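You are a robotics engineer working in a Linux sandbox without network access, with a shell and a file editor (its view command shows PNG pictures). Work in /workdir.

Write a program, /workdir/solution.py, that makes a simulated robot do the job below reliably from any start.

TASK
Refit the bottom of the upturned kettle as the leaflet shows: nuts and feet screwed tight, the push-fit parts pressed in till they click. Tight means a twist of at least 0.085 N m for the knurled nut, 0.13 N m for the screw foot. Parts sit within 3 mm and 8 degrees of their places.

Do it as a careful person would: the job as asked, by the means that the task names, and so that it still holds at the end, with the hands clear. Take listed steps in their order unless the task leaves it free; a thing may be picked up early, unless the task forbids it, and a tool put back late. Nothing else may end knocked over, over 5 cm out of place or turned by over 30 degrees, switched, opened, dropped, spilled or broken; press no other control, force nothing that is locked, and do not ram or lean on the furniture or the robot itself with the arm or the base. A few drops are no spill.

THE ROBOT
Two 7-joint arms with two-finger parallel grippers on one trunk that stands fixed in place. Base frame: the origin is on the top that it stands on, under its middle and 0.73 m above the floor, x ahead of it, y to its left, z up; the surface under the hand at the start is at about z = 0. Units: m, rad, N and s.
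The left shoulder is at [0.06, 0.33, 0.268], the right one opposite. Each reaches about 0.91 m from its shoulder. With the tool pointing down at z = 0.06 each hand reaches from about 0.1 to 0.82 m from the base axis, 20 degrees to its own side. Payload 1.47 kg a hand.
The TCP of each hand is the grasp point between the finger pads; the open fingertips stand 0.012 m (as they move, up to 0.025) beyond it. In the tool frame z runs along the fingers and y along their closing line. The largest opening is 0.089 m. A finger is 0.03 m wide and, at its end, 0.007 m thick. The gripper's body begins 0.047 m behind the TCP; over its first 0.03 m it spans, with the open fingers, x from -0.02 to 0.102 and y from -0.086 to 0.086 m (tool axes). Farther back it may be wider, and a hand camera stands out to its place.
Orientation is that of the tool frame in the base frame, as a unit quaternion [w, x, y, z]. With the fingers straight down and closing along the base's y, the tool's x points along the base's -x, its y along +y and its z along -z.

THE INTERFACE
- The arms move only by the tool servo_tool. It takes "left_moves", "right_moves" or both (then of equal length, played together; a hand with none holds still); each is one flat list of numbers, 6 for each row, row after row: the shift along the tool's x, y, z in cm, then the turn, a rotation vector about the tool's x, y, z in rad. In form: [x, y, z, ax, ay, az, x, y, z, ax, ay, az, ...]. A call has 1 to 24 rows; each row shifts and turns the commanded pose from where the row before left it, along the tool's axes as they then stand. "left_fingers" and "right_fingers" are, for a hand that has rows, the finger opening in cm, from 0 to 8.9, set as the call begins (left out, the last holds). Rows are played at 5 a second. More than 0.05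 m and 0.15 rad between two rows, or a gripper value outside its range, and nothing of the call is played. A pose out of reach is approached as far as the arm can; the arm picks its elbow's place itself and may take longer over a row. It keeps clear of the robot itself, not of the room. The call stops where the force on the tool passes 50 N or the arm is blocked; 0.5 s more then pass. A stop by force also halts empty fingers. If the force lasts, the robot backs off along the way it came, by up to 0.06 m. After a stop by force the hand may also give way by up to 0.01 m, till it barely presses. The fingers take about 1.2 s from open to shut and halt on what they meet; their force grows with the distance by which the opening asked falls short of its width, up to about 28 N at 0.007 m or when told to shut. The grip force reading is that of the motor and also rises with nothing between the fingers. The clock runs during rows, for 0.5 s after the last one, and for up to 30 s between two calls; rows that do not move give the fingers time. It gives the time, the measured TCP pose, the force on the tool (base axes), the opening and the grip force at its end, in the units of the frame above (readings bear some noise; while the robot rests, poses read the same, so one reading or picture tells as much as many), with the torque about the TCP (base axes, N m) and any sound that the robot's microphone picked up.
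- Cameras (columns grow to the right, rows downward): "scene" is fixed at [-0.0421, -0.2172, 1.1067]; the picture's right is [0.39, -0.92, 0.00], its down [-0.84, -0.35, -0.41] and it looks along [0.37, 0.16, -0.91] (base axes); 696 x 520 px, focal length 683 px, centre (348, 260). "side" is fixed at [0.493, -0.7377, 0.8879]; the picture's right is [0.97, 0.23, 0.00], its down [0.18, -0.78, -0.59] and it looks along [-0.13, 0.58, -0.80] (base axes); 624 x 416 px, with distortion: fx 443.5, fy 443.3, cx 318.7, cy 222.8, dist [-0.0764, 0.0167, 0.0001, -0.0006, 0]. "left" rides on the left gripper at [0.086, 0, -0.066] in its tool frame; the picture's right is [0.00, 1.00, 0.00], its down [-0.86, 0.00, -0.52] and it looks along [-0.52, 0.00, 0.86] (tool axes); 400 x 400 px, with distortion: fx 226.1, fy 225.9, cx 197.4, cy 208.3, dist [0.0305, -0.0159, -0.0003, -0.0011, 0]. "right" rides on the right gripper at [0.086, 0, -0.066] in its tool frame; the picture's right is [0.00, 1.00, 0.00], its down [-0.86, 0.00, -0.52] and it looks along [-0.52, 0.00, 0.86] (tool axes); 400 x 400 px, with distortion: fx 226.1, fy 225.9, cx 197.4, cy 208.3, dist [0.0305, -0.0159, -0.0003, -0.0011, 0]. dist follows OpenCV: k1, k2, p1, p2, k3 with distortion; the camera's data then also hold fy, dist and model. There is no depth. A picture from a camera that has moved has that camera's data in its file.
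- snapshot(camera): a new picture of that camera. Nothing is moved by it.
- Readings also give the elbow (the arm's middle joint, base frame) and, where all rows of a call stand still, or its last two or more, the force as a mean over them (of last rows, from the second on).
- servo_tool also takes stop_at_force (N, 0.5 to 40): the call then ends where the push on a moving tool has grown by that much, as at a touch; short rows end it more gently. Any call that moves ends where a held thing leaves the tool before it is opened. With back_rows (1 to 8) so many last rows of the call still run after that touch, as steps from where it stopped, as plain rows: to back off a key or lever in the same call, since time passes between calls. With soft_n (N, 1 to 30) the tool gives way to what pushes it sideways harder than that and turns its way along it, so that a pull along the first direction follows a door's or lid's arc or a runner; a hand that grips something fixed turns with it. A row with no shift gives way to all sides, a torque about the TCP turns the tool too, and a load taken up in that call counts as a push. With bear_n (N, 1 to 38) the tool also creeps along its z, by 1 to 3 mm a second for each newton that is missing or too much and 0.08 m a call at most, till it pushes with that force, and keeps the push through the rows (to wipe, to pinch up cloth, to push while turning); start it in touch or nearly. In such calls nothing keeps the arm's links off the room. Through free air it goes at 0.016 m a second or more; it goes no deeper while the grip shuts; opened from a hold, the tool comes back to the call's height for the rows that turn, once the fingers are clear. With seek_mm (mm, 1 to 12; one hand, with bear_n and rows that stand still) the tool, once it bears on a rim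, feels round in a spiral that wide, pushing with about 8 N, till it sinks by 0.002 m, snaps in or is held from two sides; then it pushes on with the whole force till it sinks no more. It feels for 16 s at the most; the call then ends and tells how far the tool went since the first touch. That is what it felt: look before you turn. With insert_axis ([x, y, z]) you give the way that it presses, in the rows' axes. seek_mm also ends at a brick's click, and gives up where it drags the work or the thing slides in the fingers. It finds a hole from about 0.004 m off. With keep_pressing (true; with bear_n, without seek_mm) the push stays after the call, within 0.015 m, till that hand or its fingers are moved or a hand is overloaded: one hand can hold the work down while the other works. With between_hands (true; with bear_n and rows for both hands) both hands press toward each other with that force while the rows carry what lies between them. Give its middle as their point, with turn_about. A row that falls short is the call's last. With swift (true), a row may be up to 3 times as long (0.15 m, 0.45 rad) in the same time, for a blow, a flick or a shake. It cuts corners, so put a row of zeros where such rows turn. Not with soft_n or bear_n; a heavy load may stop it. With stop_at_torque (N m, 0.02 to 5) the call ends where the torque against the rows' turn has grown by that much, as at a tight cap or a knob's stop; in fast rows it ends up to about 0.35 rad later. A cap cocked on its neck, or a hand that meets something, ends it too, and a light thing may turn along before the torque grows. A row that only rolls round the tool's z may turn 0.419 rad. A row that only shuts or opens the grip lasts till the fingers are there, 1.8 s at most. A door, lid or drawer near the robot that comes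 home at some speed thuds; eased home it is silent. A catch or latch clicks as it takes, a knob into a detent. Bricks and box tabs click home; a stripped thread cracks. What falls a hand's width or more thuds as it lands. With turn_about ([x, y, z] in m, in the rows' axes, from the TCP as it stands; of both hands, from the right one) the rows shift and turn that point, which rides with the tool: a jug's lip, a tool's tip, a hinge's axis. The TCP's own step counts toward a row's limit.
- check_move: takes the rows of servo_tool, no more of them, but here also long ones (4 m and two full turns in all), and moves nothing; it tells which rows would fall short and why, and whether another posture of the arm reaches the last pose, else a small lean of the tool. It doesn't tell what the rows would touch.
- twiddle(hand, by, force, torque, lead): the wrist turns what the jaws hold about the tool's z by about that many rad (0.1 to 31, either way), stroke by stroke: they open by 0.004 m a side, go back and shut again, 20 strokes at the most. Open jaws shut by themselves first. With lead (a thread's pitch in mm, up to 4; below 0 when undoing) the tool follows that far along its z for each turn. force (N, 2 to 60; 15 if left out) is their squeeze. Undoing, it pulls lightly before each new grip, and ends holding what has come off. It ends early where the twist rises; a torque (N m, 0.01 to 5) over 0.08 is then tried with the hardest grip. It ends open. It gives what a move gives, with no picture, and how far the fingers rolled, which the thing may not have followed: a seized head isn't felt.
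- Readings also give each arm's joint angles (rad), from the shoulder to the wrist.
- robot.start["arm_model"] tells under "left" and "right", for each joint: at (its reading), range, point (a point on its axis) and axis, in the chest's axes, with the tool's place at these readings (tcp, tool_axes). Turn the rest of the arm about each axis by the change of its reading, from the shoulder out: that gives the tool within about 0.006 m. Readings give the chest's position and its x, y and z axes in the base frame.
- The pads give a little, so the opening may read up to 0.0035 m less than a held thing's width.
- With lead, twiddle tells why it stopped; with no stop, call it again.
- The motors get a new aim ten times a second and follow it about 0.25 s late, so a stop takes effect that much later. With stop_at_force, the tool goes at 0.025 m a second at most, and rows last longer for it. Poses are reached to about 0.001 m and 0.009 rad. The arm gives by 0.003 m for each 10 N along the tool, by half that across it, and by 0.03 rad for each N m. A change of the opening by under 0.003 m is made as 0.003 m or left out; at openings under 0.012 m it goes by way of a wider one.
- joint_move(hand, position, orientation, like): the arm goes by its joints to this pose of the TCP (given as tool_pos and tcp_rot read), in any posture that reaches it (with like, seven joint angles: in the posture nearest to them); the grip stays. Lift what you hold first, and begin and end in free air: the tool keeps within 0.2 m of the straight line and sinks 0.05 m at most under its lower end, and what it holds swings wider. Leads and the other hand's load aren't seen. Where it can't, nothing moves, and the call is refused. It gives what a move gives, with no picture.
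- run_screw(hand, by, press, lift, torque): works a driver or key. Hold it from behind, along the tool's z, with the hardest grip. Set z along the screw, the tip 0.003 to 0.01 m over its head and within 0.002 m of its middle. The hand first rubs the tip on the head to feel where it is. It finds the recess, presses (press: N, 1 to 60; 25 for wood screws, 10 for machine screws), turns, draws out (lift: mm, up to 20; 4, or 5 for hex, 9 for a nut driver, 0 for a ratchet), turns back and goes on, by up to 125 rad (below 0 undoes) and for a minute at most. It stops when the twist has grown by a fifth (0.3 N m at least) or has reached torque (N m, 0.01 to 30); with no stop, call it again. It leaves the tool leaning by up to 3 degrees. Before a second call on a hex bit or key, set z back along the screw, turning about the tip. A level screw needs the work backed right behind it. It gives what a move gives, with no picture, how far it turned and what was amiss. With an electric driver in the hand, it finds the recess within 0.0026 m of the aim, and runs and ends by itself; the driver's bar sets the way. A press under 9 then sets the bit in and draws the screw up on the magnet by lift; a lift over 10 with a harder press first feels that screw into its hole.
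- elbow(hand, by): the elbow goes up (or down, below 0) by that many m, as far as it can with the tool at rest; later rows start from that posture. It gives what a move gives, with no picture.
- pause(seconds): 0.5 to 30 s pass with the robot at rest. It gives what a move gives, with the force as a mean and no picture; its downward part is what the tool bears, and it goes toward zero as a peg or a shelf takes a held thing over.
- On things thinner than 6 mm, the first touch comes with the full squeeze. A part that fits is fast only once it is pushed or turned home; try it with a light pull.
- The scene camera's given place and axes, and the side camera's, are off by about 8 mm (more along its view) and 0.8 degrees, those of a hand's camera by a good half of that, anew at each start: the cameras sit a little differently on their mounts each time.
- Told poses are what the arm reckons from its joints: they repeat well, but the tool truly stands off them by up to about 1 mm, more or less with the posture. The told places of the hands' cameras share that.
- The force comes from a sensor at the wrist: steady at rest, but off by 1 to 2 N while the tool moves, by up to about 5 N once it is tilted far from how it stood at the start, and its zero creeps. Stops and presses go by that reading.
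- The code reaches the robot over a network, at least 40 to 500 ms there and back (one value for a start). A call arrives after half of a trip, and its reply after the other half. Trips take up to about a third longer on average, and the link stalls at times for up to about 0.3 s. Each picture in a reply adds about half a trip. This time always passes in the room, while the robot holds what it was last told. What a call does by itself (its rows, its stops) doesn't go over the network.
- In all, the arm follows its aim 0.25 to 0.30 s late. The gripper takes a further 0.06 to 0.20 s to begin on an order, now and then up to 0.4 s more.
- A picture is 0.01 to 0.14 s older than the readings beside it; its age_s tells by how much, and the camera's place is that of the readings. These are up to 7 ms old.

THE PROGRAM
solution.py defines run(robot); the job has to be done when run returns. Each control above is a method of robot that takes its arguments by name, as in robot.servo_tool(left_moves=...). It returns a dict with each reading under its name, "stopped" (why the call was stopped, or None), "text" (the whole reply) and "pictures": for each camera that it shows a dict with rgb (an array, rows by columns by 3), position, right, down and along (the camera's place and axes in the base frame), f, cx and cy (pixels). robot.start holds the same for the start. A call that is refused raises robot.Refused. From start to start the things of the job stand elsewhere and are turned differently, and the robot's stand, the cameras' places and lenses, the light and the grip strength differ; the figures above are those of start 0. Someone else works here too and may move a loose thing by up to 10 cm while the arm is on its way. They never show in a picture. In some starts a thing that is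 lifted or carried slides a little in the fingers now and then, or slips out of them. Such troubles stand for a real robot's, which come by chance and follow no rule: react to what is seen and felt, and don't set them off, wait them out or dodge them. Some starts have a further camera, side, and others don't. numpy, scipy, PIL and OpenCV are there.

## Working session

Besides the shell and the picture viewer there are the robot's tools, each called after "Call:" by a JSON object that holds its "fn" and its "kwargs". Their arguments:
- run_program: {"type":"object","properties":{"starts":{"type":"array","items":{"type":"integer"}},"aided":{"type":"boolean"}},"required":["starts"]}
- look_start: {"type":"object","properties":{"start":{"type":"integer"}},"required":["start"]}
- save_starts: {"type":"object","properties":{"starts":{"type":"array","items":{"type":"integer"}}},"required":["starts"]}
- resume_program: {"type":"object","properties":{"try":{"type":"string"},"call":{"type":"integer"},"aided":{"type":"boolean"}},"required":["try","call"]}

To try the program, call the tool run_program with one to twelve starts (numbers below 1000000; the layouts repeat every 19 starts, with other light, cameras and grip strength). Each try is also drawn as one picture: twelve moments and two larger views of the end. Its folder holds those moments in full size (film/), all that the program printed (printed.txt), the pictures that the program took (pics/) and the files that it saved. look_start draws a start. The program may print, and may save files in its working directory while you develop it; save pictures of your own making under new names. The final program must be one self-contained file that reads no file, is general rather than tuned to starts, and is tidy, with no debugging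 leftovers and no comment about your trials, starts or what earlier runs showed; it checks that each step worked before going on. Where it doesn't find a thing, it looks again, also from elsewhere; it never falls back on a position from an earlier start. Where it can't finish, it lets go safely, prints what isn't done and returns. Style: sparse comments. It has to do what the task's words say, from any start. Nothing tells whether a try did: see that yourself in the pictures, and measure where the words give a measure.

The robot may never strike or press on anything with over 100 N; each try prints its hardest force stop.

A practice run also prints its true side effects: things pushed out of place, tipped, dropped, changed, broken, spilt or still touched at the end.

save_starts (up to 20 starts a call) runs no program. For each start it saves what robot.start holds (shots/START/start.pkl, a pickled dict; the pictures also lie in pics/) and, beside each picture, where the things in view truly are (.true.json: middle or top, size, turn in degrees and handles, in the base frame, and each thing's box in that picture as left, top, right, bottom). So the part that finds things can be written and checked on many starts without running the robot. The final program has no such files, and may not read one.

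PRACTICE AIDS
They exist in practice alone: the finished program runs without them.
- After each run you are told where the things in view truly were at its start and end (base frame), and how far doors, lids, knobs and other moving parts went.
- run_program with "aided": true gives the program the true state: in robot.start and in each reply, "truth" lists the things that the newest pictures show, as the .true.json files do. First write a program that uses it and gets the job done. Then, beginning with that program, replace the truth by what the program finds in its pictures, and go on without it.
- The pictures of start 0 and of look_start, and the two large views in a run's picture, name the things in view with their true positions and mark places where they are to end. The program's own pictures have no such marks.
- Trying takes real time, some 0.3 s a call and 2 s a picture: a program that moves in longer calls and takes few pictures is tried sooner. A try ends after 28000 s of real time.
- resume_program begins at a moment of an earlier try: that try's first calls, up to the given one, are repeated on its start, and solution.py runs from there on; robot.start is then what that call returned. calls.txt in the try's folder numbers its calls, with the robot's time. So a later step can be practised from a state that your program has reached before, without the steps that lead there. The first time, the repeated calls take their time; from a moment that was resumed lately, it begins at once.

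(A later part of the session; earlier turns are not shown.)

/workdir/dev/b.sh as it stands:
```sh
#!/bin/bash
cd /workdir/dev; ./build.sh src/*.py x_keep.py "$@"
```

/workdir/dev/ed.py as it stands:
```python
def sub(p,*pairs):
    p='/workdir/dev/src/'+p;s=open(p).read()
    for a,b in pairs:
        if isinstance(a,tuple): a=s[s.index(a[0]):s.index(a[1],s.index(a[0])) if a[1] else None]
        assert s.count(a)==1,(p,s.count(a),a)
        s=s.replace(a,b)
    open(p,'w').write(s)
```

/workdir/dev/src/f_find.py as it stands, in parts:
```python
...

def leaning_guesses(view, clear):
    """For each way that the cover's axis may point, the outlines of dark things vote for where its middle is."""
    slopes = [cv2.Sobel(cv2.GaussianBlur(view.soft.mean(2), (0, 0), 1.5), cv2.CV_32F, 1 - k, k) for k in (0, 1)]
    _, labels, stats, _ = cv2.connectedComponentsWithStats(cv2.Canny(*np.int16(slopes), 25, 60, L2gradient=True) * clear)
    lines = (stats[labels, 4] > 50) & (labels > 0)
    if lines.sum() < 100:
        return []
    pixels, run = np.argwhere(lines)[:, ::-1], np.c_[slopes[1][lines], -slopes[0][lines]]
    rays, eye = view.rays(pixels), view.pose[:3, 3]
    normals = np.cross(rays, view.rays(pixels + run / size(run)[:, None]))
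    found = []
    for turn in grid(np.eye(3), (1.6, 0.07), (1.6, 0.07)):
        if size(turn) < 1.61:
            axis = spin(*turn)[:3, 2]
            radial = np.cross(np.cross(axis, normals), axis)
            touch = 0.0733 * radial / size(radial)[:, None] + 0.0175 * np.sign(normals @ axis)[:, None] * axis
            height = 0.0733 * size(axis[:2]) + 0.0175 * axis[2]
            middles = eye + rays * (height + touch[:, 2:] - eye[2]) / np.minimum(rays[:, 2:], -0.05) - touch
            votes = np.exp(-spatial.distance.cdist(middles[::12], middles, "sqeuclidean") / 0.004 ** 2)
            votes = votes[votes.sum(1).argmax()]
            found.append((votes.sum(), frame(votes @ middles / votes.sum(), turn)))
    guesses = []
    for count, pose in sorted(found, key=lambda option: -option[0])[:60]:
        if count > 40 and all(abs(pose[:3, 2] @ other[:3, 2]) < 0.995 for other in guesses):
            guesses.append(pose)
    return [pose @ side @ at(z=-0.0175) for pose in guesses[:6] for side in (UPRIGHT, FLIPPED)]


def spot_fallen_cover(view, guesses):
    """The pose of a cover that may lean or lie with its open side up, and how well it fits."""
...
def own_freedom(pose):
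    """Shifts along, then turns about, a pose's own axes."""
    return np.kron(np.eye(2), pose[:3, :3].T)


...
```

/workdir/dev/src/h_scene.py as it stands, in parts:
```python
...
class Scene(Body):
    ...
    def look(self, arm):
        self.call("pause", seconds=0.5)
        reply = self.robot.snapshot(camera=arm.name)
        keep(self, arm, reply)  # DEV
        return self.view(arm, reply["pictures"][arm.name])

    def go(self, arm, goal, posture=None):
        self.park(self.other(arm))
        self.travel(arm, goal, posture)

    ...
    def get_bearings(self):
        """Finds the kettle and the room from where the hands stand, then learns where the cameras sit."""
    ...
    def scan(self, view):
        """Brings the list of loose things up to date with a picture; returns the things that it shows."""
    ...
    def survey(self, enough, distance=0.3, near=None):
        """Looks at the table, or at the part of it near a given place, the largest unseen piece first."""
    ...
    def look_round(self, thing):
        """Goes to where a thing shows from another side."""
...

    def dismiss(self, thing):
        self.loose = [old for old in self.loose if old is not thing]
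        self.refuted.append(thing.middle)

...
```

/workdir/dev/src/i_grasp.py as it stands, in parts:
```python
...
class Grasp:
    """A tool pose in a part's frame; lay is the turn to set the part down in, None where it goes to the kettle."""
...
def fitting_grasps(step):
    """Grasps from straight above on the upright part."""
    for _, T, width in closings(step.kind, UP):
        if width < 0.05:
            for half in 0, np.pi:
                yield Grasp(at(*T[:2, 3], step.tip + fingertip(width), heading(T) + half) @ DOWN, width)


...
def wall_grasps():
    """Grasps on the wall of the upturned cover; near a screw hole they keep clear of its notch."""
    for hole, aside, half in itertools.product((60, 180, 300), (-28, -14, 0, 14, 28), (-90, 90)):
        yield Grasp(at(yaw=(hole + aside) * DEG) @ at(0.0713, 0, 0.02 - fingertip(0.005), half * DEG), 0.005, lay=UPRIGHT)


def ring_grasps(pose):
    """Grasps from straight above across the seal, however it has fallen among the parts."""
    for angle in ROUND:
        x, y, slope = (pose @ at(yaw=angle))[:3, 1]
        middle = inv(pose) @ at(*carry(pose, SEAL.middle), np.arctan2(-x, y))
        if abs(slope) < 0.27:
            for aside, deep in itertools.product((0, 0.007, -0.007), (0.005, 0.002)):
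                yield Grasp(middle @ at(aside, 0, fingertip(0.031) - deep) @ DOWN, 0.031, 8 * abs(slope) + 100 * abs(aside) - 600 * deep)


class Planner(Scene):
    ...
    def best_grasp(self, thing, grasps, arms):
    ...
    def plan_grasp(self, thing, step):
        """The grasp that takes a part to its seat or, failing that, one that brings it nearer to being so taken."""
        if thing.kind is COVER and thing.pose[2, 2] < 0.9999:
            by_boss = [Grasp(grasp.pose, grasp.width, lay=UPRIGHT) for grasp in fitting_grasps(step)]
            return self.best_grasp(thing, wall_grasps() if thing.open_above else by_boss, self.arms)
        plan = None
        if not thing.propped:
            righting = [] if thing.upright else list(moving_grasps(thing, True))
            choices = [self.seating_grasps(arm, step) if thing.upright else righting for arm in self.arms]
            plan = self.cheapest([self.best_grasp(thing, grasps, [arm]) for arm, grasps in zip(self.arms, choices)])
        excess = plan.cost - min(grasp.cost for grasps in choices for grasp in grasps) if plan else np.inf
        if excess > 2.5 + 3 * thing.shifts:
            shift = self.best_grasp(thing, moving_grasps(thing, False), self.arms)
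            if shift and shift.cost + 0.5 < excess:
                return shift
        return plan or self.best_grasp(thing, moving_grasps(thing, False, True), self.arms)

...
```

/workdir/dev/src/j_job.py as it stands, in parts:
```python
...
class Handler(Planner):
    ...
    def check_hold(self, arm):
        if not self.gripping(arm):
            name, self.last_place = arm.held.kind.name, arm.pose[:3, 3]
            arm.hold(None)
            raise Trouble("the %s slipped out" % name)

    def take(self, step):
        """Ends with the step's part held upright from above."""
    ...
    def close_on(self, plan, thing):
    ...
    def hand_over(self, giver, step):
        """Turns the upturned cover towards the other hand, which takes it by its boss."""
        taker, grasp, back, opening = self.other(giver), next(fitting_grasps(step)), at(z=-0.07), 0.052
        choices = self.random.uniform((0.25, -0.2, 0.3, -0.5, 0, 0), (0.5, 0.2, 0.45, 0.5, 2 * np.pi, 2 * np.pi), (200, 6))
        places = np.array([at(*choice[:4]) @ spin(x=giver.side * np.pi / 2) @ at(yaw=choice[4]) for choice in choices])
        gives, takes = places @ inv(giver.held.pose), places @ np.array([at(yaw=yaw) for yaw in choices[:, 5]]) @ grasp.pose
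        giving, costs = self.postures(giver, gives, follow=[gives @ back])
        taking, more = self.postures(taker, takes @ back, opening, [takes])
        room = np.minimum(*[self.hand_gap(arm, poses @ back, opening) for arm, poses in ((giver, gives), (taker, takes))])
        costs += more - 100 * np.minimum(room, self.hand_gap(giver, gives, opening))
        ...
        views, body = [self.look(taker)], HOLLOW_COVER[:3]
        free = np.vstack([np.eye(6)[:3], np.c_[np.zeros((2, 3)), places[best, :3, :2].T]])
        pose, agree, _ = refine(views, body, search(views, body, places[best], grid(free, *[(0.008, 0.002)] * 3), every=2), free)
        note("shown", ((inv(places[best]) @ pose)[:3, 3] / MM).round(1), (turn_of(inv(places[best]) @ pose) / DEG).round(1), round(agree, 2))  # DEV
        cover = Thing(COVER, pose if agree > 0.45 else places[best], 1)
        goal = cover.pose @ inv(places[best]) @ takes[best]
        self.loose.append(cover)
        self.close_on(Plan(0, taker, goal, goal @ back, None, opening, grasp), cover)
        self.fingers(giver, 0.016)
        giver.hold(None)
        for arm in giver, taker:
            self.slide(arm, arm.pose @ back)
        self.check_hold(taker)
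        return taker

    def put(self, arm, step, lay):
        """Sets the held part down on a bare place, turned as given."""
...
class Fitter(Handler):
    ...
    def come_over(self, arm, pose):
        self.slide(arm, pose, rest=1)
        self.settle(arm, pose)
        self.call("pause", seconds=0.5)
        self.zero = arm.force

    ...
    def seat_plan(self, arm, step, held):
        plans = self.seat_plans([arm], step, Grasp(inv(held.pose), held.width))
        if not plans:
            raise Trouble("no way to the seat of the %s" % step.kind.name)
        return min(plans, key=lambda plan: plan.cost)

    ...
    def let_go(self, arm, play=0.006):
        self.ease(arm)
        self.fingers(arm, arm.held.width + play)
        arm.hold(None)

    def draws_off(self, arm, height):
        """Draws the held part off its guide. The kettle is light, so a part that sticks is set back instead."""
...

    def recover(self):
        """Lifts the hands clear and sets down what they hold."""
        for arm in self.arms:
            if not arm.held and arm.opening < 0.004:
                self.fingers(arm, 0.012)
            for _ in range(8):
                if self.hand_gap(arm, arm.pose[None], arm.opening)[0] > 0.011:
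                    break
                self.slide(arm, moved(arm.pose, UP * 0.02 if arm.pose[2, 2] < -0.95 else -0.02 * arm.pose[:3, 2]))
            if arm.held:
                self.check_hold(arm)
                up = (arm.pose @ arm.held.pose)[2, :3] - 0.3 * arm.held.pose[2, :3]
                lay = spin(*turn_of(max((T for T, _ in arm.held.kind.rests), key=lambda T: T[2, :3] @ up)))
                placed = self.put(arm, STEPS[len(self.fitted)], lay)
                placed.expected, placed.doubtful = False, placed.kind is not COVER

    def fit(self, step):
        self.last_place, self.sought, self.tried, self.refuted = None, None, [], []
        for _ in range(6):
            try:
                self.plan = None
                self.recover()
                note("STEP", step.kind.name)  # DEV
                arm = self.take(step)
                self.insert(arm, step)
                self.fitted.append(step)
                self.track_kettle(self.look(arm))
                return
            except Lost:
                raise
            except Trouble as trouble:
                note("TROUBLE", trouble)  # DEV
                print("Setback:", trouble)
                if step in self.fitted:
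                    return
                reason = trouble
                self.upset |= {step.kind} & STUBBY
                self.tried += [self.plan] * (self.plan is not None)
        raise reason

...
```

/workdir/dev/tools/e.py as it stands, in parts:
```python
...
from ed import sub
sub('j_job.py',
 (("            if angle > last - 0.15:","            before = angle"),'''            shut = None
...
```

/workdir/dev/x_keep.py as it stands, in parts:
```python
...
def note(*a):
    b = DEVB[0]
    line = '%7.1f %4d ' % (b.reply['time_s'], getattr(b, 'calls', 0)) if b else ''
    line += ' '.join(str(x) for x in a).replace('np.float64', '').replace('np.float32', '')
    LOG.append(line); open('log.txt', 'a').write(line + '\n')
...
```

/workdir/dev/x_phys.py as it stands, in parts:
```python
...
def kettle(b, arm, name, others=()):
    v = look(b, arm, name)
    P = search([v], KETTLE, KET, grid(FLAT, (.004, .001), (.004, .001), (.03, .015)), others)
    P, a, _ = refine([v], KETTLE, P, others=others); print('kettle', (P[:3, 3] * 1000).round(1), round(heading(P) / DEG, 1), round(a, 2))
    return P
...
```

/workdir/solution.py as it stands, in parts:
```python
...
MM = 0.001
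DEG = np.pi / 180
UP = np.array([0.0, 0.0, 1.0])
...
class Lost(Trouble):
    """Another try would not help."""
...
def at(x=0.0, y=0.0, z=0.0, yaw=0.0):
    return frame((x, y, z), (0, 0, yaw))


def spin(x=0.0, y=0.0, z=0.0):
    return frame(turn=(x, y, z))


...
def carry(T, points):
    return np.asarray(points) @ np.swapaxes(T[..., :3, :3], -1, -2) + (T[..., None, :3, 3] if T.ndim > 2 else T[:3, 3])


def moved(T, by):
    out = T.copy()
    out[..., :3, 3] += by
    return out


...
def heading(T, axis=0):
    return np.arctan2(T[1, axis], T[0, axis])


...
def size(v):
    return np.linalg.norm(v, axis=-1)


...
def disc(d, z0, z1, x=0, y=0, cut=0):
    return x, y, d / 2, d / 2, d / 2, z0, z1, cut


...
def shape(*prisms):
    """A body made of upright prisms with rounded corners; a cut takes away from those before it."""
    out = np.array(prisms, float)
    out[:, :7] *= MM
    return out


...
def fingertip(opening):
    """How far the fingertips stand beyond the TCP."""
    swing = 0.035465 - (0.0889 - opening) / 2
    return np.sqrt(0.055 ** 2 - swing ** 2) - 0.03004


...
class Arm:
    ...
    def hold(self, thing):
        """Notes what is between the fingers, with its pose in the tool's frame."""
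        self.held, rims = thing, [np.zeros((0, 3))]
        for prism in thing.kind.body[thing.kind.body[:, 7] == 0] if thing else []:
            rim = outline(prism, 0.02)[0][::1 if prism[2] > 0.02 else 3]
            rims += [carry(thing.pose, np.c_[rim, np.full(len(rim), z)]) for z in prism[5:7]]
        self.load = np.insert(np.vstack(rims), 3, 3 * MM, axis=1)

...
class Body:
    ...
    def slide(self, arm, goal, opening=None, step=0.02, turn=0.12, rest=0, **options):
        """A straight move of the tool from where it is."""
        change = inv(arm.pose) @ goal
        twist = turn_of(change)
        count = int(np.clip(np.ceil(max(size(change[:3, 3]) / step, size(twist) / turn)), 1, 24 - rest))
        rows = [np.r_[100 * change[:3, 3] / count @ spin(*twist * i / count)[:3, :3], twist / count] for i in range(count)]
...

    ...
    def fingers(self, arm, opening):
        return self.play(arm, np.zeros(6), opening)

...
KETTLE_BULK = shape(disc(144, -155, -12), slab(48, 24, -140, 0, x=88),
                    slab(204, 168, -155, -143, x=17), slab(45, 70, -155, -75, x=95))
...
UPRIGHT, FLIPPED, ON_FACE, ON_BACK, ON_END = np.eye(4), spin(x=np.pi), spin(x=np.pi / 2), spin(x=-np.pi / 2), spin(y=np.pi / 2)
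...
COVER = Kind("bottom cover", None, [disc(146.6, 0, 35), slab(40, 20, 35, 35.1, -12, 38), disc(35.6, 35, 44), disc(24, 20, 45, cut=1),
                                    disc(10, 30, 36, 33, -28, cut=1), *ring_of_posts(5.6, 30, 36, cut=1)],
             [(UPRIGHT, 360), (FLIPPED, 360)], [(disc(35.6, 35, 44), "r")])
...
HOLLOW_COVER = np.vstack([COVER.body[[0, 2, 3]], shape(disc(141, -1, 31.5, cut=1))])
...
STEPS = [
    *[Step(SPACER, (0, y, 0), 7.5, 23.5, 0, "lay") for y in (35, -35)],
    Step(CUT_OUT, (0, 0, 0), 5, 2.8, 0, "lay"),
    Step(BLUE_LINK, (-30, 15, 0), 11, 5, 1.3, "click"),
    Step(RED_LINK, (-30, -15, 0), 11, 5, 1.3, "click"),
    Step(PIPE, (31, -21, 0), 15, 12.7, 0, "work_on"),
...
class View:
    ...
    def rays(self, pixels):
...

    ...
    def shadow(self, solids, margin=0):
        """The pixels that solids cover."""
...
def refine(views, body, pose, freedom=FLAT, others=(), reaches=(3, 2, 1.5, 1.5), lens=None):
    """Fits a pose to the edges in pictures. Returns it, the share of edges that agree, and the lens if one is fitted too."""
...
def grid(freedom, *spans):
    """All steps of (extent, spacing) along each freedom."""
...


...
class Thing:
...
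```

```bash
cd /workdir && cp -r dev/src dev/src_v4 && python3 - <<'E'
import sys; sys.path.insert(0,'dev')
from ed import sub
sub('f_find.py',('''def leaning_guesses(view, clear):
    """For each way that the cover's axis may point, the outlines of dark things vote for where its middle is."""''',
'''def crowd(points):
    """The most points in any one cell of a level grid."""
    return np.bincount(np.int32(points[:, :2] // 0.006 % 128 @ (1, 128))).max()


def leaning_guesses(view, clear, lifts=(0.0,)):
    """For each way that the cover's axis may point, the outlines of dark things vote for where its middle is.
    Its lowest point is at one of the lifts."""'''),
('''            middles = eye + rays * (height + touch[:, 2:] - eye[2]) / np.minimum(rays[:, 2:], -0.05) - touch
''','''            middles = max((eye + rays * (lift + height + touch[:, 2:] - eye[2]) / np.minimum(rays[:, 2:], -0.05) - touch for lift in lifts), key=crowd)
'''))
sub('i_grasp.py',('''def ring_grasps(pose):''','''def rim_grasps():
    """Grasps across the cover's height, for one that stands too steeply to be taken by its boss."""
    for hole, aside, lean, half in itertools.product((60, 180, 300), (-36, -18, 0, 18, 36), (0, -25, 25), (-90, 90)):
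        rim = at(yaw=(hole + aside) * DEG) @ at(0.072, 0, 0.0175, lean * DEG) @ spin(y=-np.pi / 2)
        yield Grasp(rim @ at(z=0.014 - fingertip(0.035), yaw=half * DEG), 0.035, 3 + abs(lean) / 50, UPRIGHT)


def boss_grasps(step):
    return [Grasp(grasp.pose, grasp.width, lay=UPRIGHT) for grasp in fitting_grasps(step)]


def ring_grasps(pose):'''),
('''            by_boss = [Grasp(grasp.pose, grasp.width, lay=UPRIGHT) for grasp in fitting_grasps(step)]
            return self.best_grasp(thing, wall_grasps() if thing.open_above else by_boss, self.arms)''',
'''            return self.best_grasp(thing, wall_grasps() if thing.open_above else boss_grasps(step), self.arms)'''))
sub('h_scene.py',('''    def dismiss(self, thing):''','''    def caught_cover(self):
        """Looks round the kettle for a cover that lies on it or hangs from a post."""
        above, fits = Thing(COVER, self.kettle @ at(z=0.05), 1), []
        views = [self.look(self.look_round(above)) for _ in range(3)]
        for view in views:
            near = view.shadow([(self.kettle, shape(disc(320, -110, 70)))]) & ~view.shadow(view.screens, 5)
            pose, agree = spot_fallen_cover(view, leaning_guesses(view, near, np.arange(0.03, 0.21, 0.015)))
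            if agree:
                fits.append(refine(views, HOLLOW_COVER[:3], pose, own_freedom(pose)[:5], [(self.kettle, KETTLE_BULK)], (6, 4, 3, 2, 1.5, 1.5)))
                note("caught", round(agree, 2), (carry(fits[-1][0], COVER.middle) / MM).round(1), fits[-1][0][:3, 2].round(2), round(fits[-1][1], 2))  # DEV
        pose, agree, _ = max(fits, key=lambda fit: fit[1], default=(None, 0, None))
        return Thing(COVER, pose, agree) if agree > 0.45 else None

    def dismiss(self, thing):'''))
sub('j_job.py',('''        """Turns the upturned cover towards the other hand, which takes it by its boss."""''','''        """Turns the cover's top towards the other hand, which takes it by its boss."""'''),
('''        self.fingers(giver, 0.016)''','''        self.fingers(giver, giver.held.width + 0.011)'''),
('''    def recover(self):''','''    def fetch_cover(self, step):
        """Lifts a cover that has fallen onto the kettle off again, and lays it on the table."""
        cover, by_boss = self.caught_cover(), boss_grasps(step)
        if cover is None:
            return
        self.loose.append(cover)
        plan = self.plan = self.best_grasp(cover, [*by_boss, *rim_grasps()], self.arms)
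        if plan is None:
            raise Lost("the cover has fallen where the fingers do not fit")
        arm = plan.arm
        note("fetch", arm.name, plan.tag in by_boss, round(plan.cost, 2), plan.goal[:3, 2].round(2), plan.posture.round(2))  # DEV
        self.fingers(arm, plan.opening)
        self.go(arm, plan.hover, plan.posture)
        self.come_over(arm, plan.hover)
        self.close_on(plan, cover)
        if not self.draws_off(arm, 0.03):
            self.let_go(arm)
            raise Lost("the cover is wedged on the kettle")
        self.slide(arm, moved(arm.pose, UP * 0.06))
        self.check_hold(arm)
        self.put(arm if plan.tag in by_boss else self.hand_over(arm, step), step, UPRIGHT)

    def recover(self):'''),
('''                note("STEP", step.kind.name)  # DEV
''','''                note("STEP", step.kind.name)  # DEV
                if step.kind is COVER and self.last_place is not None and size((self.last_place - self.kettle[:3, 3])[:2]) < 0.2:
                    self.fetch_cover(step)
'''))
E
cat > dev/x_hang.py <<'E'
def work(self):
    for view in self.get_bearings(): self.scan(view)
    self.survey(self.complete)
    step = [s for s in STEPS if s.kind is COVER][0]
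    rng = np.random.default_rng(int(abs(self.arms[1].q[0] + self.arms[0].q[1]) * 1e4))
    arm = self.take(step)
    plan = self.seat_plan(arm, step, arm.held)
    a = heading(self.kettle) + rng.uniform(-1.3, 1.3); r = rng.choice([0.02, 0.05, 0.07, 0.09, 0.11])
    over = moved(plan.hover, np.array([r * np.cos(a), r * np.sin(a), 0]))
    self.go(arm, plan.hover, plan.posture)
    self.slide(arm, over)
    self.slide(arm, moved(over, -UP * 0.03), step=0.004, stop_at_force=2)
    self.fingers(arm, 0.06); arm.hold(None)
    self.slide(arm, moved(arm.pose, UP * 0.05))
    note('STAGED', round(a, 2), r)
    place = arm.pose[:3, 3]
    def recover(self=self, old=self.recover):
        if self.last_place is None: self.last_place = place
        old()
    self.recover = recover
    STEPS[:] = [step]
    def insert(arm, step): raise Lost('END: holds the cover for its seat')
    self.insert = insert
    try: self.fit(step)
    finally:
        for l in LOG:
            if any(k in l for k in ('STAGED', 'caught', 'fetch', 'shown')): print(l[:110])
Fitter.work = work
E
dev/b.sh x_hang.py && python3 -m py_compile solution.py
```

```text
2682 /workdir/solution.py
```

Call:
{"fn": "run_program", "kwargs": {"starts": [215,216,217,218,219,220,226,228], "aided": true}}

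```text
start 215: the program ran to its end; ended at 382 s after 182 calls; force stops 0; side effects: none; picture: runs/085_start215/film.png
truly, at the start (base frame, m): thermal cut-out middle [0.192, 0.22, 0.007], turned -143.0 degrees; kettle control middle [0.528, 0.249, 0.015], turned 102.0 degrees; ceramic spacer middle [0.272, -0.109, 0.007], turned 6.0 degrees; ceramic spacer middle [0.51, 0.11, 0.007], turned 155.0 degrees; steam pipe middle [0.448, 0.221, 0.013], turned 33.0 degrees; coupler seal middle [0.347, -0.137, 0.006], turned 173.0 degrees; bottom cover middle [0.472, -0.375, 0.022], turned -154.0 degrees; knurled nut middle [0.472, 0.134, 0.006], turned -18.0 degrees; knurled nut middle [0.283, 0.174, 0.006], turned 18.0 degrees; red link middle [0.503, 0.348, 0.006], turned -15.0 degrees; blue link middle [0.321, -0.047, 0.006], turned -103.0 degrees; pilot light middle [0.213, 0.058, 0.006], turned 21.0 degrees; switch arm middle [0.576, 0.15, 0.005], turned -82.0 degrees; switch paddle middle [0.22, -0.197, 0.006], turned -80.0 degrees; screw foot middle [0.261, -0.265, 0.007], turned 20.0 degrees; screw foot middle [0.296, -0.165, 0.007], turned 150.0 degrees
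truly, at the end (base frame, m): thermal cut-out middle [0.192, 0.22, 0.007], turned -143.0 degrees; kettle control middle [0.528, 0.249, 0.015], turned 102.0 degrees; ceramic spacer middle [0.272, -0.109, 0.007], turned 6.0 degrees; ceramic spacer middle [0.51, 0.11, 0.007], turned 155.0 degrees; steam pipe middle [0.448, 0.221, 0.013], turned 33.0 degrees; coupler seal middle [0.347, -0.137, 0.006], turned 173.0 degrees; bottom cover middle [0.301, 0.36, 0.022], turned -121.0 degrees; knurled nut middle [0.472, 0.134, 0.006], turned -18.0 degrees; knurled nut middle [0.283, 0.174, 0.006], turned 18.0 degrees; red link middle [0.503, 0.348, 0.006], turned -15.0 degrees; blue link middle [0.321, -0.047, 0.006], turned -103.0 degrees; pilot light middle [0.213, 0.058, 0.006], turned 21.0 degrees; switch arm middle [0.576, 0.15, 0.005], turned -82.0 degrees; switch paddle middle [0.22, -0.197, 0.006], turned -80.0 degrees; screw foot middle [0.261, -0.265, 0.007], turned 20.0 degrees; screw foot middle [0.296, -0.165, 0.007], turned 150.0 degrees
  189.9   94 STAGED -1.51 0.11
  287.8  129 shown [ 0.1  0.  -0.9] [ 0.9  0.  -0. ] 0.73
Stopped: END: holds the cover for its seat
Tightened to (N m): nothing
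Not done: bottom cover
sim 381 real 641 cpu 146 seeks 0

start 216: the program ran to its end; ended at 325 s after 166 calls; force stops 0; side effects: none; picture: runs/085_start216/film.png
truly, at the start (base frame, m): thermal cut-out middle [0.218, -0.105, 0.007], turned -83.0 degrees; kettle control middle [0.442, 0.149, 0.015], turned -2.0 degrees; ceramic spacer middle [0.264, -0.045, 0.007], turned -54.0 degrees; ceramic spacer middle [0.528, -0.053, 0.007], turned 164.0 degrees; steam pipe middle [0.446, 0.005, 0.013], turned -120.0 degrees; coupler seal middle [0.551, -0.232, 0.006], turned -76.0 degrees; bottom cover middle [0.473, -0.342, 0.022], turned 91.0 degrees; knurled nut middle [0.195, 0.218, 0.006], turned 67.0 degrees; knurled nut middle [0.096, -0.033, 0.006], turned 19.0 degrees; red link middle [0.368, -0.002, 0.006], turned 165.0 degrees; blue link middle [0.285, -0.274, 0.006], turned -175.0 degrees; pilot light middle [0.328, 0.155, 0.01], turned 17.0 degrees; switch arm middle [0.145, -0.187, 0.005], turned 100.0 degrees; switch paddle middle [0.541, -0.001, 0.006], turned 107.0 degrees; screw foot middle [0.232, -0.295, 0.007], turned -68.0 degrees; screw foot middle [0.226, -0.001, 0.007], turned 40.0 degrees
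truly, at the end (base frame, m): thermal cut-out middle [0.214, -0.105, 0.007], turned -82.0 degrees; kettle control middle [0.442, 0.149, 0.015], turned -2.0 degrees; ceramic spacer middle [0.264, -0.045, 0.007], turned -54.0 degrees; ceramic spacer middle [0.528, -0.053, 0.007], turned 164.0 degrees; steam pipe middle [0.446, 0.005, 0.013], turned -120.0 degrees; coupler seal middle [0.551, -0.232, 0.006], turned -76.0 degrees; bottom cover middle [0.48, -0.401, 0.022], turned 30.0 degrees; knurled nut middle [0.195, 0.218, 0.006], turned 67.0 degrees; knurled nut middle [0.096, -0.033, 0.006], turned 19.0 degrees; red link middle [0.368, -0.002, 0.006], turned 165.0 degrees; blue link middle [0.285, -0.274, 0.006], turned -175.0 degrees; pilot light middle [0.328, 0.155, 0.01], turned 17.0 degrees; switch arm middle [0.208, -0.044, 0.005], turned 43.0 degrees; switch paddle middle [0.541, -0.001, 0.006], turned 107.0 degrees; screw foot middle [0.232, -0.295, 0.007], turned -68.0 degrees; screw foot middle [0.231, 0.02, 0.007], turned 77.0 degrees
  126.9   62 STAGED -2.06 0.07
  246.5  114 shown [ 0.7 -0.7  0.1] [0.2 0.1 0. ] 0.81
Stopped: END: holds the cover for its seat
Tightened to (N m): nothing
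Not done: bottom cover
sim 325 real 599 cpu 124 seeks 0

start 217: the program ran to its end; ended at 381 s after 184 calls; force stops 0; side effects: none; picture: runs/085_start217/film.png
truly, at the start (base frame, m): thermal cut-out middle [0.518, -0.183, 0.007], turned 144.0 degrees; kettle control middle [0.319, 0.27, 0.015], turned 55.0 degrees; ceramic spacer middle [0.373, -0.191, 0.007], turned 94.0 degrees; ceramic spacer middle [0.444, 0.04, 0.007], turned 47.0 degrees; steam pipe middle [0.407, 0.391, 0.013], turned -137.0 degrees; coupler seal middle [0.056, 0.06, 0.006], turned 138.0 degrees; bottom cover middle [0.293, -0.339, 0.022], turned -34.0 degrees; knurled nut middle [0.46, -0.07, 0.006], turned -93.0 degrees; knurled nut middle [0.506, 0.038, 0.006], turned -86.0 degrees; red link middle [0.496, -0.123, 0.006], turned 31.0 degrees; blue link middle [0.147, -0.046, 0.006], turned -71.0 degrees; pilot light middle [0.618, 0.126, 0.006], turned -45.0 degrees; switch arm middle [0.296, 0.167, 0.005], turned 81.0 degrees; switch paddle middle [0.505, 0.228, 0.006], turned 117.0 degrees; screw foot middle [0.17, -0.081, 0.007], turned -163.0 degrees; screw foot middle [0.047, -0.146, 0.007], turned -54.0 degrees
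truly, at the end (base frame, m): thermal cut-out middle [0.517, -0.182, 0.007], turned 146.0 degrees; kettle control middle [0.319, 0.27, 0.015], turned 55.0 degrees; ceramic spacer middle [0.373, -0.191, 0.007], turned 94.0 degrees; ceramic spacer middle [0.444, 0.04, 0.007], turned 47.0 degrees; steam pipe middle [0.407, 0.391, 0.013], turned -137.0 degrees; coupler seal middle [0.056, 0.06, 0.006], turned 138.0 degrees; bottom cover middle [0.64, 0.301, 0.022], turned 180.0 degrees; knurled nut middle [0.46, -0.07, 0.006], turned -93.0 degrees; knurled nut middle [0.506, 0.038, 0.006], turned -86.0 degrees; red link middle [0.496, -0.123, 0.006], turned 31.0 degrees; blue link middle [0.147, -0.046, 0.006], turned -71.0 degrees; pilot light middle [0.618, 0.126, 0.006], turned -45.0 degrees; switch arm middle [0.296, 0.167, 0.005], turned 81.0 degrees; switch paddle middle [0.505, 0.228, 0.006], turned 117.0 degrees; screw foot middle [0.17, -0.081, 0.007], turned -163.0 degrees; screw foot middle [0.047, -0.146, 0.007], turned -54.0 degrees
  152.4   71 STAGED -1.87 0.09
  301.4  137 shown [-0.6 -0.1 -5.6] [-0.7 -0.6 -0. ] 0.6
Stopped: END: holds the cover for its seat
Tightened to (N m): nothing
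Not done: bottom cover
sim 381 real 641 cpu 135 seeks 0

start 218: the program ran to its end; ended at 319 s after 145 calls; force stops 0; side effects: none; picture: runs/085_start218/film.png
truly, at the start (base frame, m): thermal cut-out middle [0.424, 0.182, 0.007], turned -10.0 degrees; kettle control middle [0.595, 0.003, 0.015], turned -96.0 degrees; ceramic spacer middle [0.47, 0.37, 0.007], turned 179.0 degrees; ceramic spacer middle [0.231, -0.066, 0.007], turned -81.0 degrees; steam pipe middle [0.281, 0.018, 0.013], turned 121.0 degrees; coupler seal middle [0.366, -0.195, 0.006], turned 9.0 degrees; bottom cover middle [0.491, -0.341, 0.022], turned 77.0 degrees; knurled nut middle [0.351, 0.38, 0.006], turned -56.0 degrees; knurled nut middle [0.495, 0.294, 0.006], turned -111.0 degrees; red link middle [0.423, 0.319, 0.006], turned 124.0 degrees; blue link middle [0.302, 0.344, 0.006], turned -34.0 degrees; pilot light middle [0.108, 0.2, 0.006], turned -90.0 degrees; switch arm middle [0.234, 0.125, 0.005], turned -87.0 degrees; switch paddle middle [0.172, -0.103, 0.006], turned -52.0 degrees; screw foot middle [0.551, -0.072, 0.007], turned 65.0 degrees; screw foot middle [0.151, -0.235, 0.007], turned 26.0 degrees
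truly, at the end (base frame, m): thermal cut-out middle [0.424, 0.182, 0.007], turned -10.0 degrees; kettle control middle [0.595, 0.003, 0.015], turned -96.0 degrees; ceramic spacer middle [0.47, 0.37, 0.007], turned 179.0 degrees; ceramic spacer middle [0.231, -0.066, 0.007], turned -81.0 degrees; steam pipe middle [0.281, 0.018, 0.013], turned 121.0 degrees; coupler seal middle [0.366, -0.195, 0.006], turned 9.0 degrees; bottom cover middle [0.42, -0.44, 0.022], turned 30.0 degrees; knurled nut middle [0.351, 0.38, 0.006], turned -56.0 degrees; knurled nut middle [0.495, 0.294, 0.006], turned -111.0 degrees; red link middle [0.423, 0.319, 0.006], turned 124.0 degrees; blue link middle [0.302, 0.344, 0.006], turned -34.0 degrees; pilot light middle [0.108, 0.2, 0.006], turned -90.0 degrees; switch arm middle [0.234, 0.125, 0.005], turned -87.0 degrees; switch paddle middle [0.172, -0.103, 0.006], turned -52.0 degrees; screw foot middle [0.551, -0.072, 0.007], turned 65.0 degrees; screw foot middle [0.151, -0.235, 0.007], turned 26.0 degrees
  134.0   58 STAGED -1.17 0.09
  231.1   95 shown [ 1.3 -1.6 -0.7] [-0.6  0.5  0. ] 0.77
Stopped: END: holds the cover for its seat
Tightened to (N m): nothing
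Not done: bottom cover
sim 319 real 625 cpu 138 seeks 0

start 219: the program ran to its end; ended at 386 s after 200 calls; force stops 0; side effects: none; picture: runs/085_start219/film.png
truly, at the start (base frame, m): thermal cut-out middle [0.407, 0.191, 0.007], turned 53.0 degrees; kettle control middle [0.459, 0.259, 0.015], turned 9.0 degrees; ceramic spacer middle [0.435, 0.353, 0.007], turned -60.0 degrees; ceramic spacer middle [0.383, 0.296, 0.007], turned 120.0 degrees; steam pipe middle [0.27, 0.197, 0.013], turned -86.0 degrees; coupler seal middle [0.612, -0.025, 0.006], turned -147.0 degrees; bottom cover middle [0.413, -0.368, 0.022], turned -109.0 degrees; knurled nut middle [0.545, 0.319, 0.006], turned 152.0 degrees; knurled nut middle [0.517, 0.257, 0.006], turned 81.0 degrees; red link middle [0.502, 0.152, 0.006], turned 67.0 degrees; blue link middle [0.4, 0.401, 0.006], turned 2.0 degrees; pilot light middle [0.451, 0.141, 0.006], turned 140.0 degrees; switch arm middle [0.216, -0.027, 0.005], turned -12.0 degrees; switch paddle middle [0.171, 0.085, 0.006], turned 45.0 degrees; screw foot middle [0.415, -0.183, 0.007], turned 147.0 degrees; screw foot middle [0.64, 0.026, 0.007], turned -134.0 degrees
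truly, at the end (base frame, m): thermal cut-out middle [0.407, 0.191, 0.007], turned 53.0 degrees; kettle control middle [0.459, 0.259, 0.015], turned 9.0 degrees; ceramic spacer middle [0.435, 0.353, 0.007], turned -60.0 degrees; ceramic spacer middle [0.383, 0.296, 0.007], turned 120.0 degrees; steam pipe middle [0.27, 0.197, 0.013], turned -86.0 degrees; coupler seal middle [0.612, -0.025, 0.006], turned -147.0 degrees; bottom cover middle [0.3, -0.34, 0.022], turned -91.0 degrees; knurled nut middle [0.545, 0.319, 0.006], turned 152.0 degrees; knurled nut middle [0.517, 0.257, 0.006], turned 81.0 degrees; red link middle [0.502, 0.152, 0.006], turned 67.0 degrees; blue link middle [0.4, 0.401, 0.006], turned 2.0 degrees; pilot light middle [0.451, 0.141, 0.006], turned 140.0 degrees; switch arm middle [0.216, -0.027, 0.005], turned -12.0 degrees; switch paddle middle [0.171, 0.085, 0.006], turned 45.0 degrees; screw foot middle [0.415, -0.183, 0.007], turned 147.0 degrees; screw foot middle [0.639, 0.027, 0.007], turned -135.0 degrees
  160.4   82 STAGED -1.09 0.11
  303.6  146 shown [-1.5  0.7  0.4] [-0.3  0.7  0. ] 0.7
Stopped: END: holds the cover for its seat
Tightened to (N m): nothing
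Not done: bottom cover
sim 386 real 669 cpu 147 seeks 0

start 220: the program ran to its end; ended at 293 s after 159 calls; force stops 0; side effects: none; picture: runs/085_start220/film.png
truly, at the start (base frame, m): thermal cut-out middle [0.492, 0.116, 0.007], turned -2.0 degrees; kettle control middle [0.539, 0.137, 0.015], turned -179.0 degrees; ceramic spacer middle [0.483, 0.315, 0.007], turned -151.0 degrees; ceramic spacer middle [0.27, -0.055, 0.007], turned 13.0 degrees; steam pipe middle [0.498, 0.055, 0.013], turned 0.0 degrees; coupler seal middle [0.304, -0.19, 0.006], turned 63.0 degrees; bottom cover middle [0.629, -0.313, 0.022], turned -117.0 degrees; knurled nut middle [0.326, 0.155, 0.006], turned 31.0 degrees; knurled nut middle [0.503, 0.257, 0.006], turned -43.0 degrees; red link middle [0.597, -0.049, 0.006], turned -156.0 degrees; blue link middle [0.312, 0.031, 0.006], turned -128.0 degrees; pilot light middle [0.393, 0.378, 0.006], turned 129.0 degrees; switch arm middle [0.415, -0.242, 0.005], turned 15.0 degrees; switch paddle middle [0.237, 0.029, 0.006], turned 86.0 degrees; screw foot middle [0.26, -0.101, 0.007], turned 85.0 degrees; screw foot middle [0.329, -0.367, 0.007], turned 62.0 degrees
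truly, at the end (base frame, m): thermal cut-out middle [0.492, 0.116, 0.007], turned -2.0 degrees; kettle control middle [0.539, 0.137, 0.015], turned -179.0 degrees; ceramic spacer middle [0.27, -0.055, 0.007], turned 13.0 degrees; steam pipe middle [0.498, 0.055, 0.013], turned 0.0 degrees; coupler seal middle [0.299, -0.206, 0.006], turned 81.0 degrees; bottom cover middle [0.5, -0.459, 0.022], turned -150.0 degrees; knurled nut middle [0.326, 0.155, 0.006], turned 31.0 degrees; knurled nut middle [0.503, 0.257, 0.006], turned -43.0 degrees; red link middle [0.597, -0.049, 0.006], turned -156.0 degrees; blue link middle [0.312, 0.031, 0.006], turned -128.0 degrees; pilot light middle [0.393, 0.378, 0.006], turned 129.0 degrees; switch arm middle [0.415, -0.242, 0.005], turned 15.0 degrees; switch paddle middle [0.237, 0.029, 0.006], turned 86.0 degrees; screw foot middle [0.266, -0.153, 0.007], turned 163.0 degrees; screw foot middle [0.329, -0.367, 0.007], turned 62.0 degrees; screw foot middle [0.333, -0.081, 0.007], turned 141.0 degrees
Setback: the fingers did not close on the bottom cover
  107.8   59 STAGED -2.87 0.09
  197.5   95 shown [-1.9  0.7 -2.8] [0.4 0.1 0. ] 0.66
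Stopped: END: holds the cover for its seat
Tightened to (N m): nothing
Not done: bottom cover
sim 293 real 606 cpu 143 seeks 0

start 226: the program ran to its end; ended at 183 s after 90 calls; force stops 0; side effects: none; picture: runs/085_start226/film.png
truly, at the start (base frame, m): thermal cut-out middle [0.334, 0.282, 0.007], turned 59.0 degrees; kettle control middle [0.48, 0.2, 0.015], turned -73.0 degrees; ceramic spacer middle [0.279, -0.011, 0.007], turned 40.0 degrees; ceramic spacer middle [0.37, 0.075, 0.007], turned -6.0 degrees; steam pipe middle [0.406, 0.111, 0.013], turned -140.0 degrees; coupler seal middle [0.186, 0.031, 0.006], turned -148.0 degrees; bottom cover middle [0.565, -0.362, 0.022], turned -110.0 degrees; knurled nut middle [0.234, 0.14, 0.006], turned -69.0 degrees; knurled nut middle [0.47, 0.04, 0.006], turned 95.0 degrees; red link middle [0.238, -0.055, 0.006], turned -29.0 degrees; blue link middle [0.33, 0.081, 0.011], turned -164.0 degrees; pilot light middle [0.524, -0.032, 0.006], turned 10.0 degrees; switch arm middle [0.241, 0.067, 0.005], turned -83.0 degrees; switch paddle middle [0.172, -0.33, 0.006], turned 84.0 degrees; screw foot middle [0.28, -0.323, 0.007], turned 15.0 degrees; screw foot middle [0.333, -0.378, 0.007], turned 116.0 degrees
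truly, at the end (base frame, m): thermal cut-out middle [0.334, 0.282, 0.007], turned 59.0 degrees; kettle control middle [0.48, 0.2, 0.015], turned -73.0 degrees; ceramic spacer middle [0.279, -0.011, 0.007], turned 40.0 degrees; ceramic spacer middle [0.37, 0.075, 0.007], turned -6.0 degrees; steam pipe middle [0.406, 0.111, 0.013], turned -140.0 degrees; coupler seal middle [0.186, 0.031, 0.006], turned -148.0 degrees; bottom cover middle [0.346, -0.148, 0.13], turned -71.0 degrees; knurled nut middle [0.234, 0.14, 0.006], turned -69.0 degrees; knurled nut middle [0.47, 0.04, 0.006], turned 95.0 degrees; red link middle [0.238, -0.055, 0.006], turned -29.0 degrees; blue link middle [0.33, 0.081, 0.011], turned -164.0 degrees; pilot light middle [0.524, -0.032, 0.006], turned 10.0 degrees; switch arm middle [0.241, 0.067, 0.005], turned -83.0 degrees; switch paddle middle [0.172, -0.33, 0.006], turned 84.0 degrees; screw foot middle [0.28, -0.323, 0.007], turned 15.0 degrees; screw foot middle [0.333, -0.378, 0.007], turned 116.0 degrees
  112.7   60 STAGED -2.83 0.11
  126.1   72 caught 0.62 [ 346.  -151.3  128.3] [-0.92 -0.36  0.18] 0.65
  126.1   72 fetch right False 3.52 [-0.26  0.16 -0.95] [ 0.3  -0.23  0.    2.2   0.24  1.38 -1.68]
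Stopped: the cover is wedged on the kettle
Tightened to (N m): nothing
Not done: bottom cover
sim 183 real 430 cpu 97 seeks 0

start 228: the program ran to its end; ended at 324 s after 179 calls; force stops 0; side effects: none; picture: runs/085_start228/film.png
truly, at the start (base frame, m): thermal cut-out middle [0.341, 0.034, 0.007], turned 96.0 degrees; kettle control middle [0.505, 0.136, 0.015], turned -36.0 degrees; ceramic spacer middle [0.23, 0.23, 0.007], turned 144.0 degrees; ceramic spacer middle [0.296, -0.007, 0.007], turned 106.0 degrees; steam pipe middle [0.4, 0.036, 0.013], turned -5.0 degrees; coupler seal middle [0.18, -0.408, 0.006], turned -16.0 degrees; bottom cover middle [0.434, -0.388, 0.022], turned 106.0 degrees; knurled nut middle [0.601, -0.087, 0.006], turned -82.0 degrees; knurled nut middle [0.229, 0.173, 0.006], turned 2.0 degrees; red link middle [0.459, 0.261, 0.006], turned 6.0 degrees; blue link middle [0.329, 0.298, 0.006], turned 57.0 degrees; pilot light middle [0.111, -0.103, 0.006], turned 177.0 degrees; switch arm middle [0.394, 0.155, 0.005], turned -126.0 degrees; switch paddle middle [0.14, 0.134, 0.006], turned 155.0 degrees; screw foot middle [0.442, 0.061, 0.007], turned 136.0 degrees; screw foot middle [0.546, -0.153, 0.007], turned -35.0 degrees
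truly, at the end (base frame, m): thermal cut-out middle [0.341, 0.034, 0.007], turned 96.0 degrees; kettle control middle [0.505, 0.136, 0.015], turned -36.0 degrees; ceramic spacer middle [0.23, 0.23, 0.007], turned 144.0 degrees; ceramic spacer middle [0.296, -0.007, 0.007], turned 106.0 degrees; steam pipe middle [0.4, 0.036, 0.013], turned -5.0 degrees; coupler seal middle [0.18, -0.408, 0.006], turned -16.0 degrees; bottom cover middle [0.4, -0.4, 0.022], turned -120.0 degrees; knurled nut middle [0.601, -0.087, 0.006], turned -82.0 degrees; knurled nut middle [0.229, 0.173, 0.006], turned 2.0 degrees; red link middle [0.459, 0.261, 0.006], turned 6.0 degrees; blue link middle [0.329, 0.298, 0.006], turned 57.0 degrees; pilot light middle [0.111, -0.103, 0.006], turned 177.0 degrees; switch arm middle [0.394, 0.155, 0.005], turned -126.0 degrees; switch paddle middle [0.14, 0.134, 0.006], turned 155.0 degrees; screw foot middle [0.442, 0.061, 0.007], turned 136.0 degrees; screw foot middle [0.546, -0.153, 0.007], turned -35.0 degrees
  202.0  108 STAGED -1.63 0.07
  216.3  120 caught 0.74 [ 403.7 -187.9  175.2] [-0.18 -0.55  0.82] 0.7
  216.3  120 fetch right True 1.51 [ 0.18  0.55 -0.82] [ 0.4  -0.69 -0.4   2.69  0.41  0.9   0.12]
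Stopped: END: holds the cover for its seat
Tightened to (N m): nothing
Not done: bottom cover
sim 324 real 569 cpu 113 seeks 0
```

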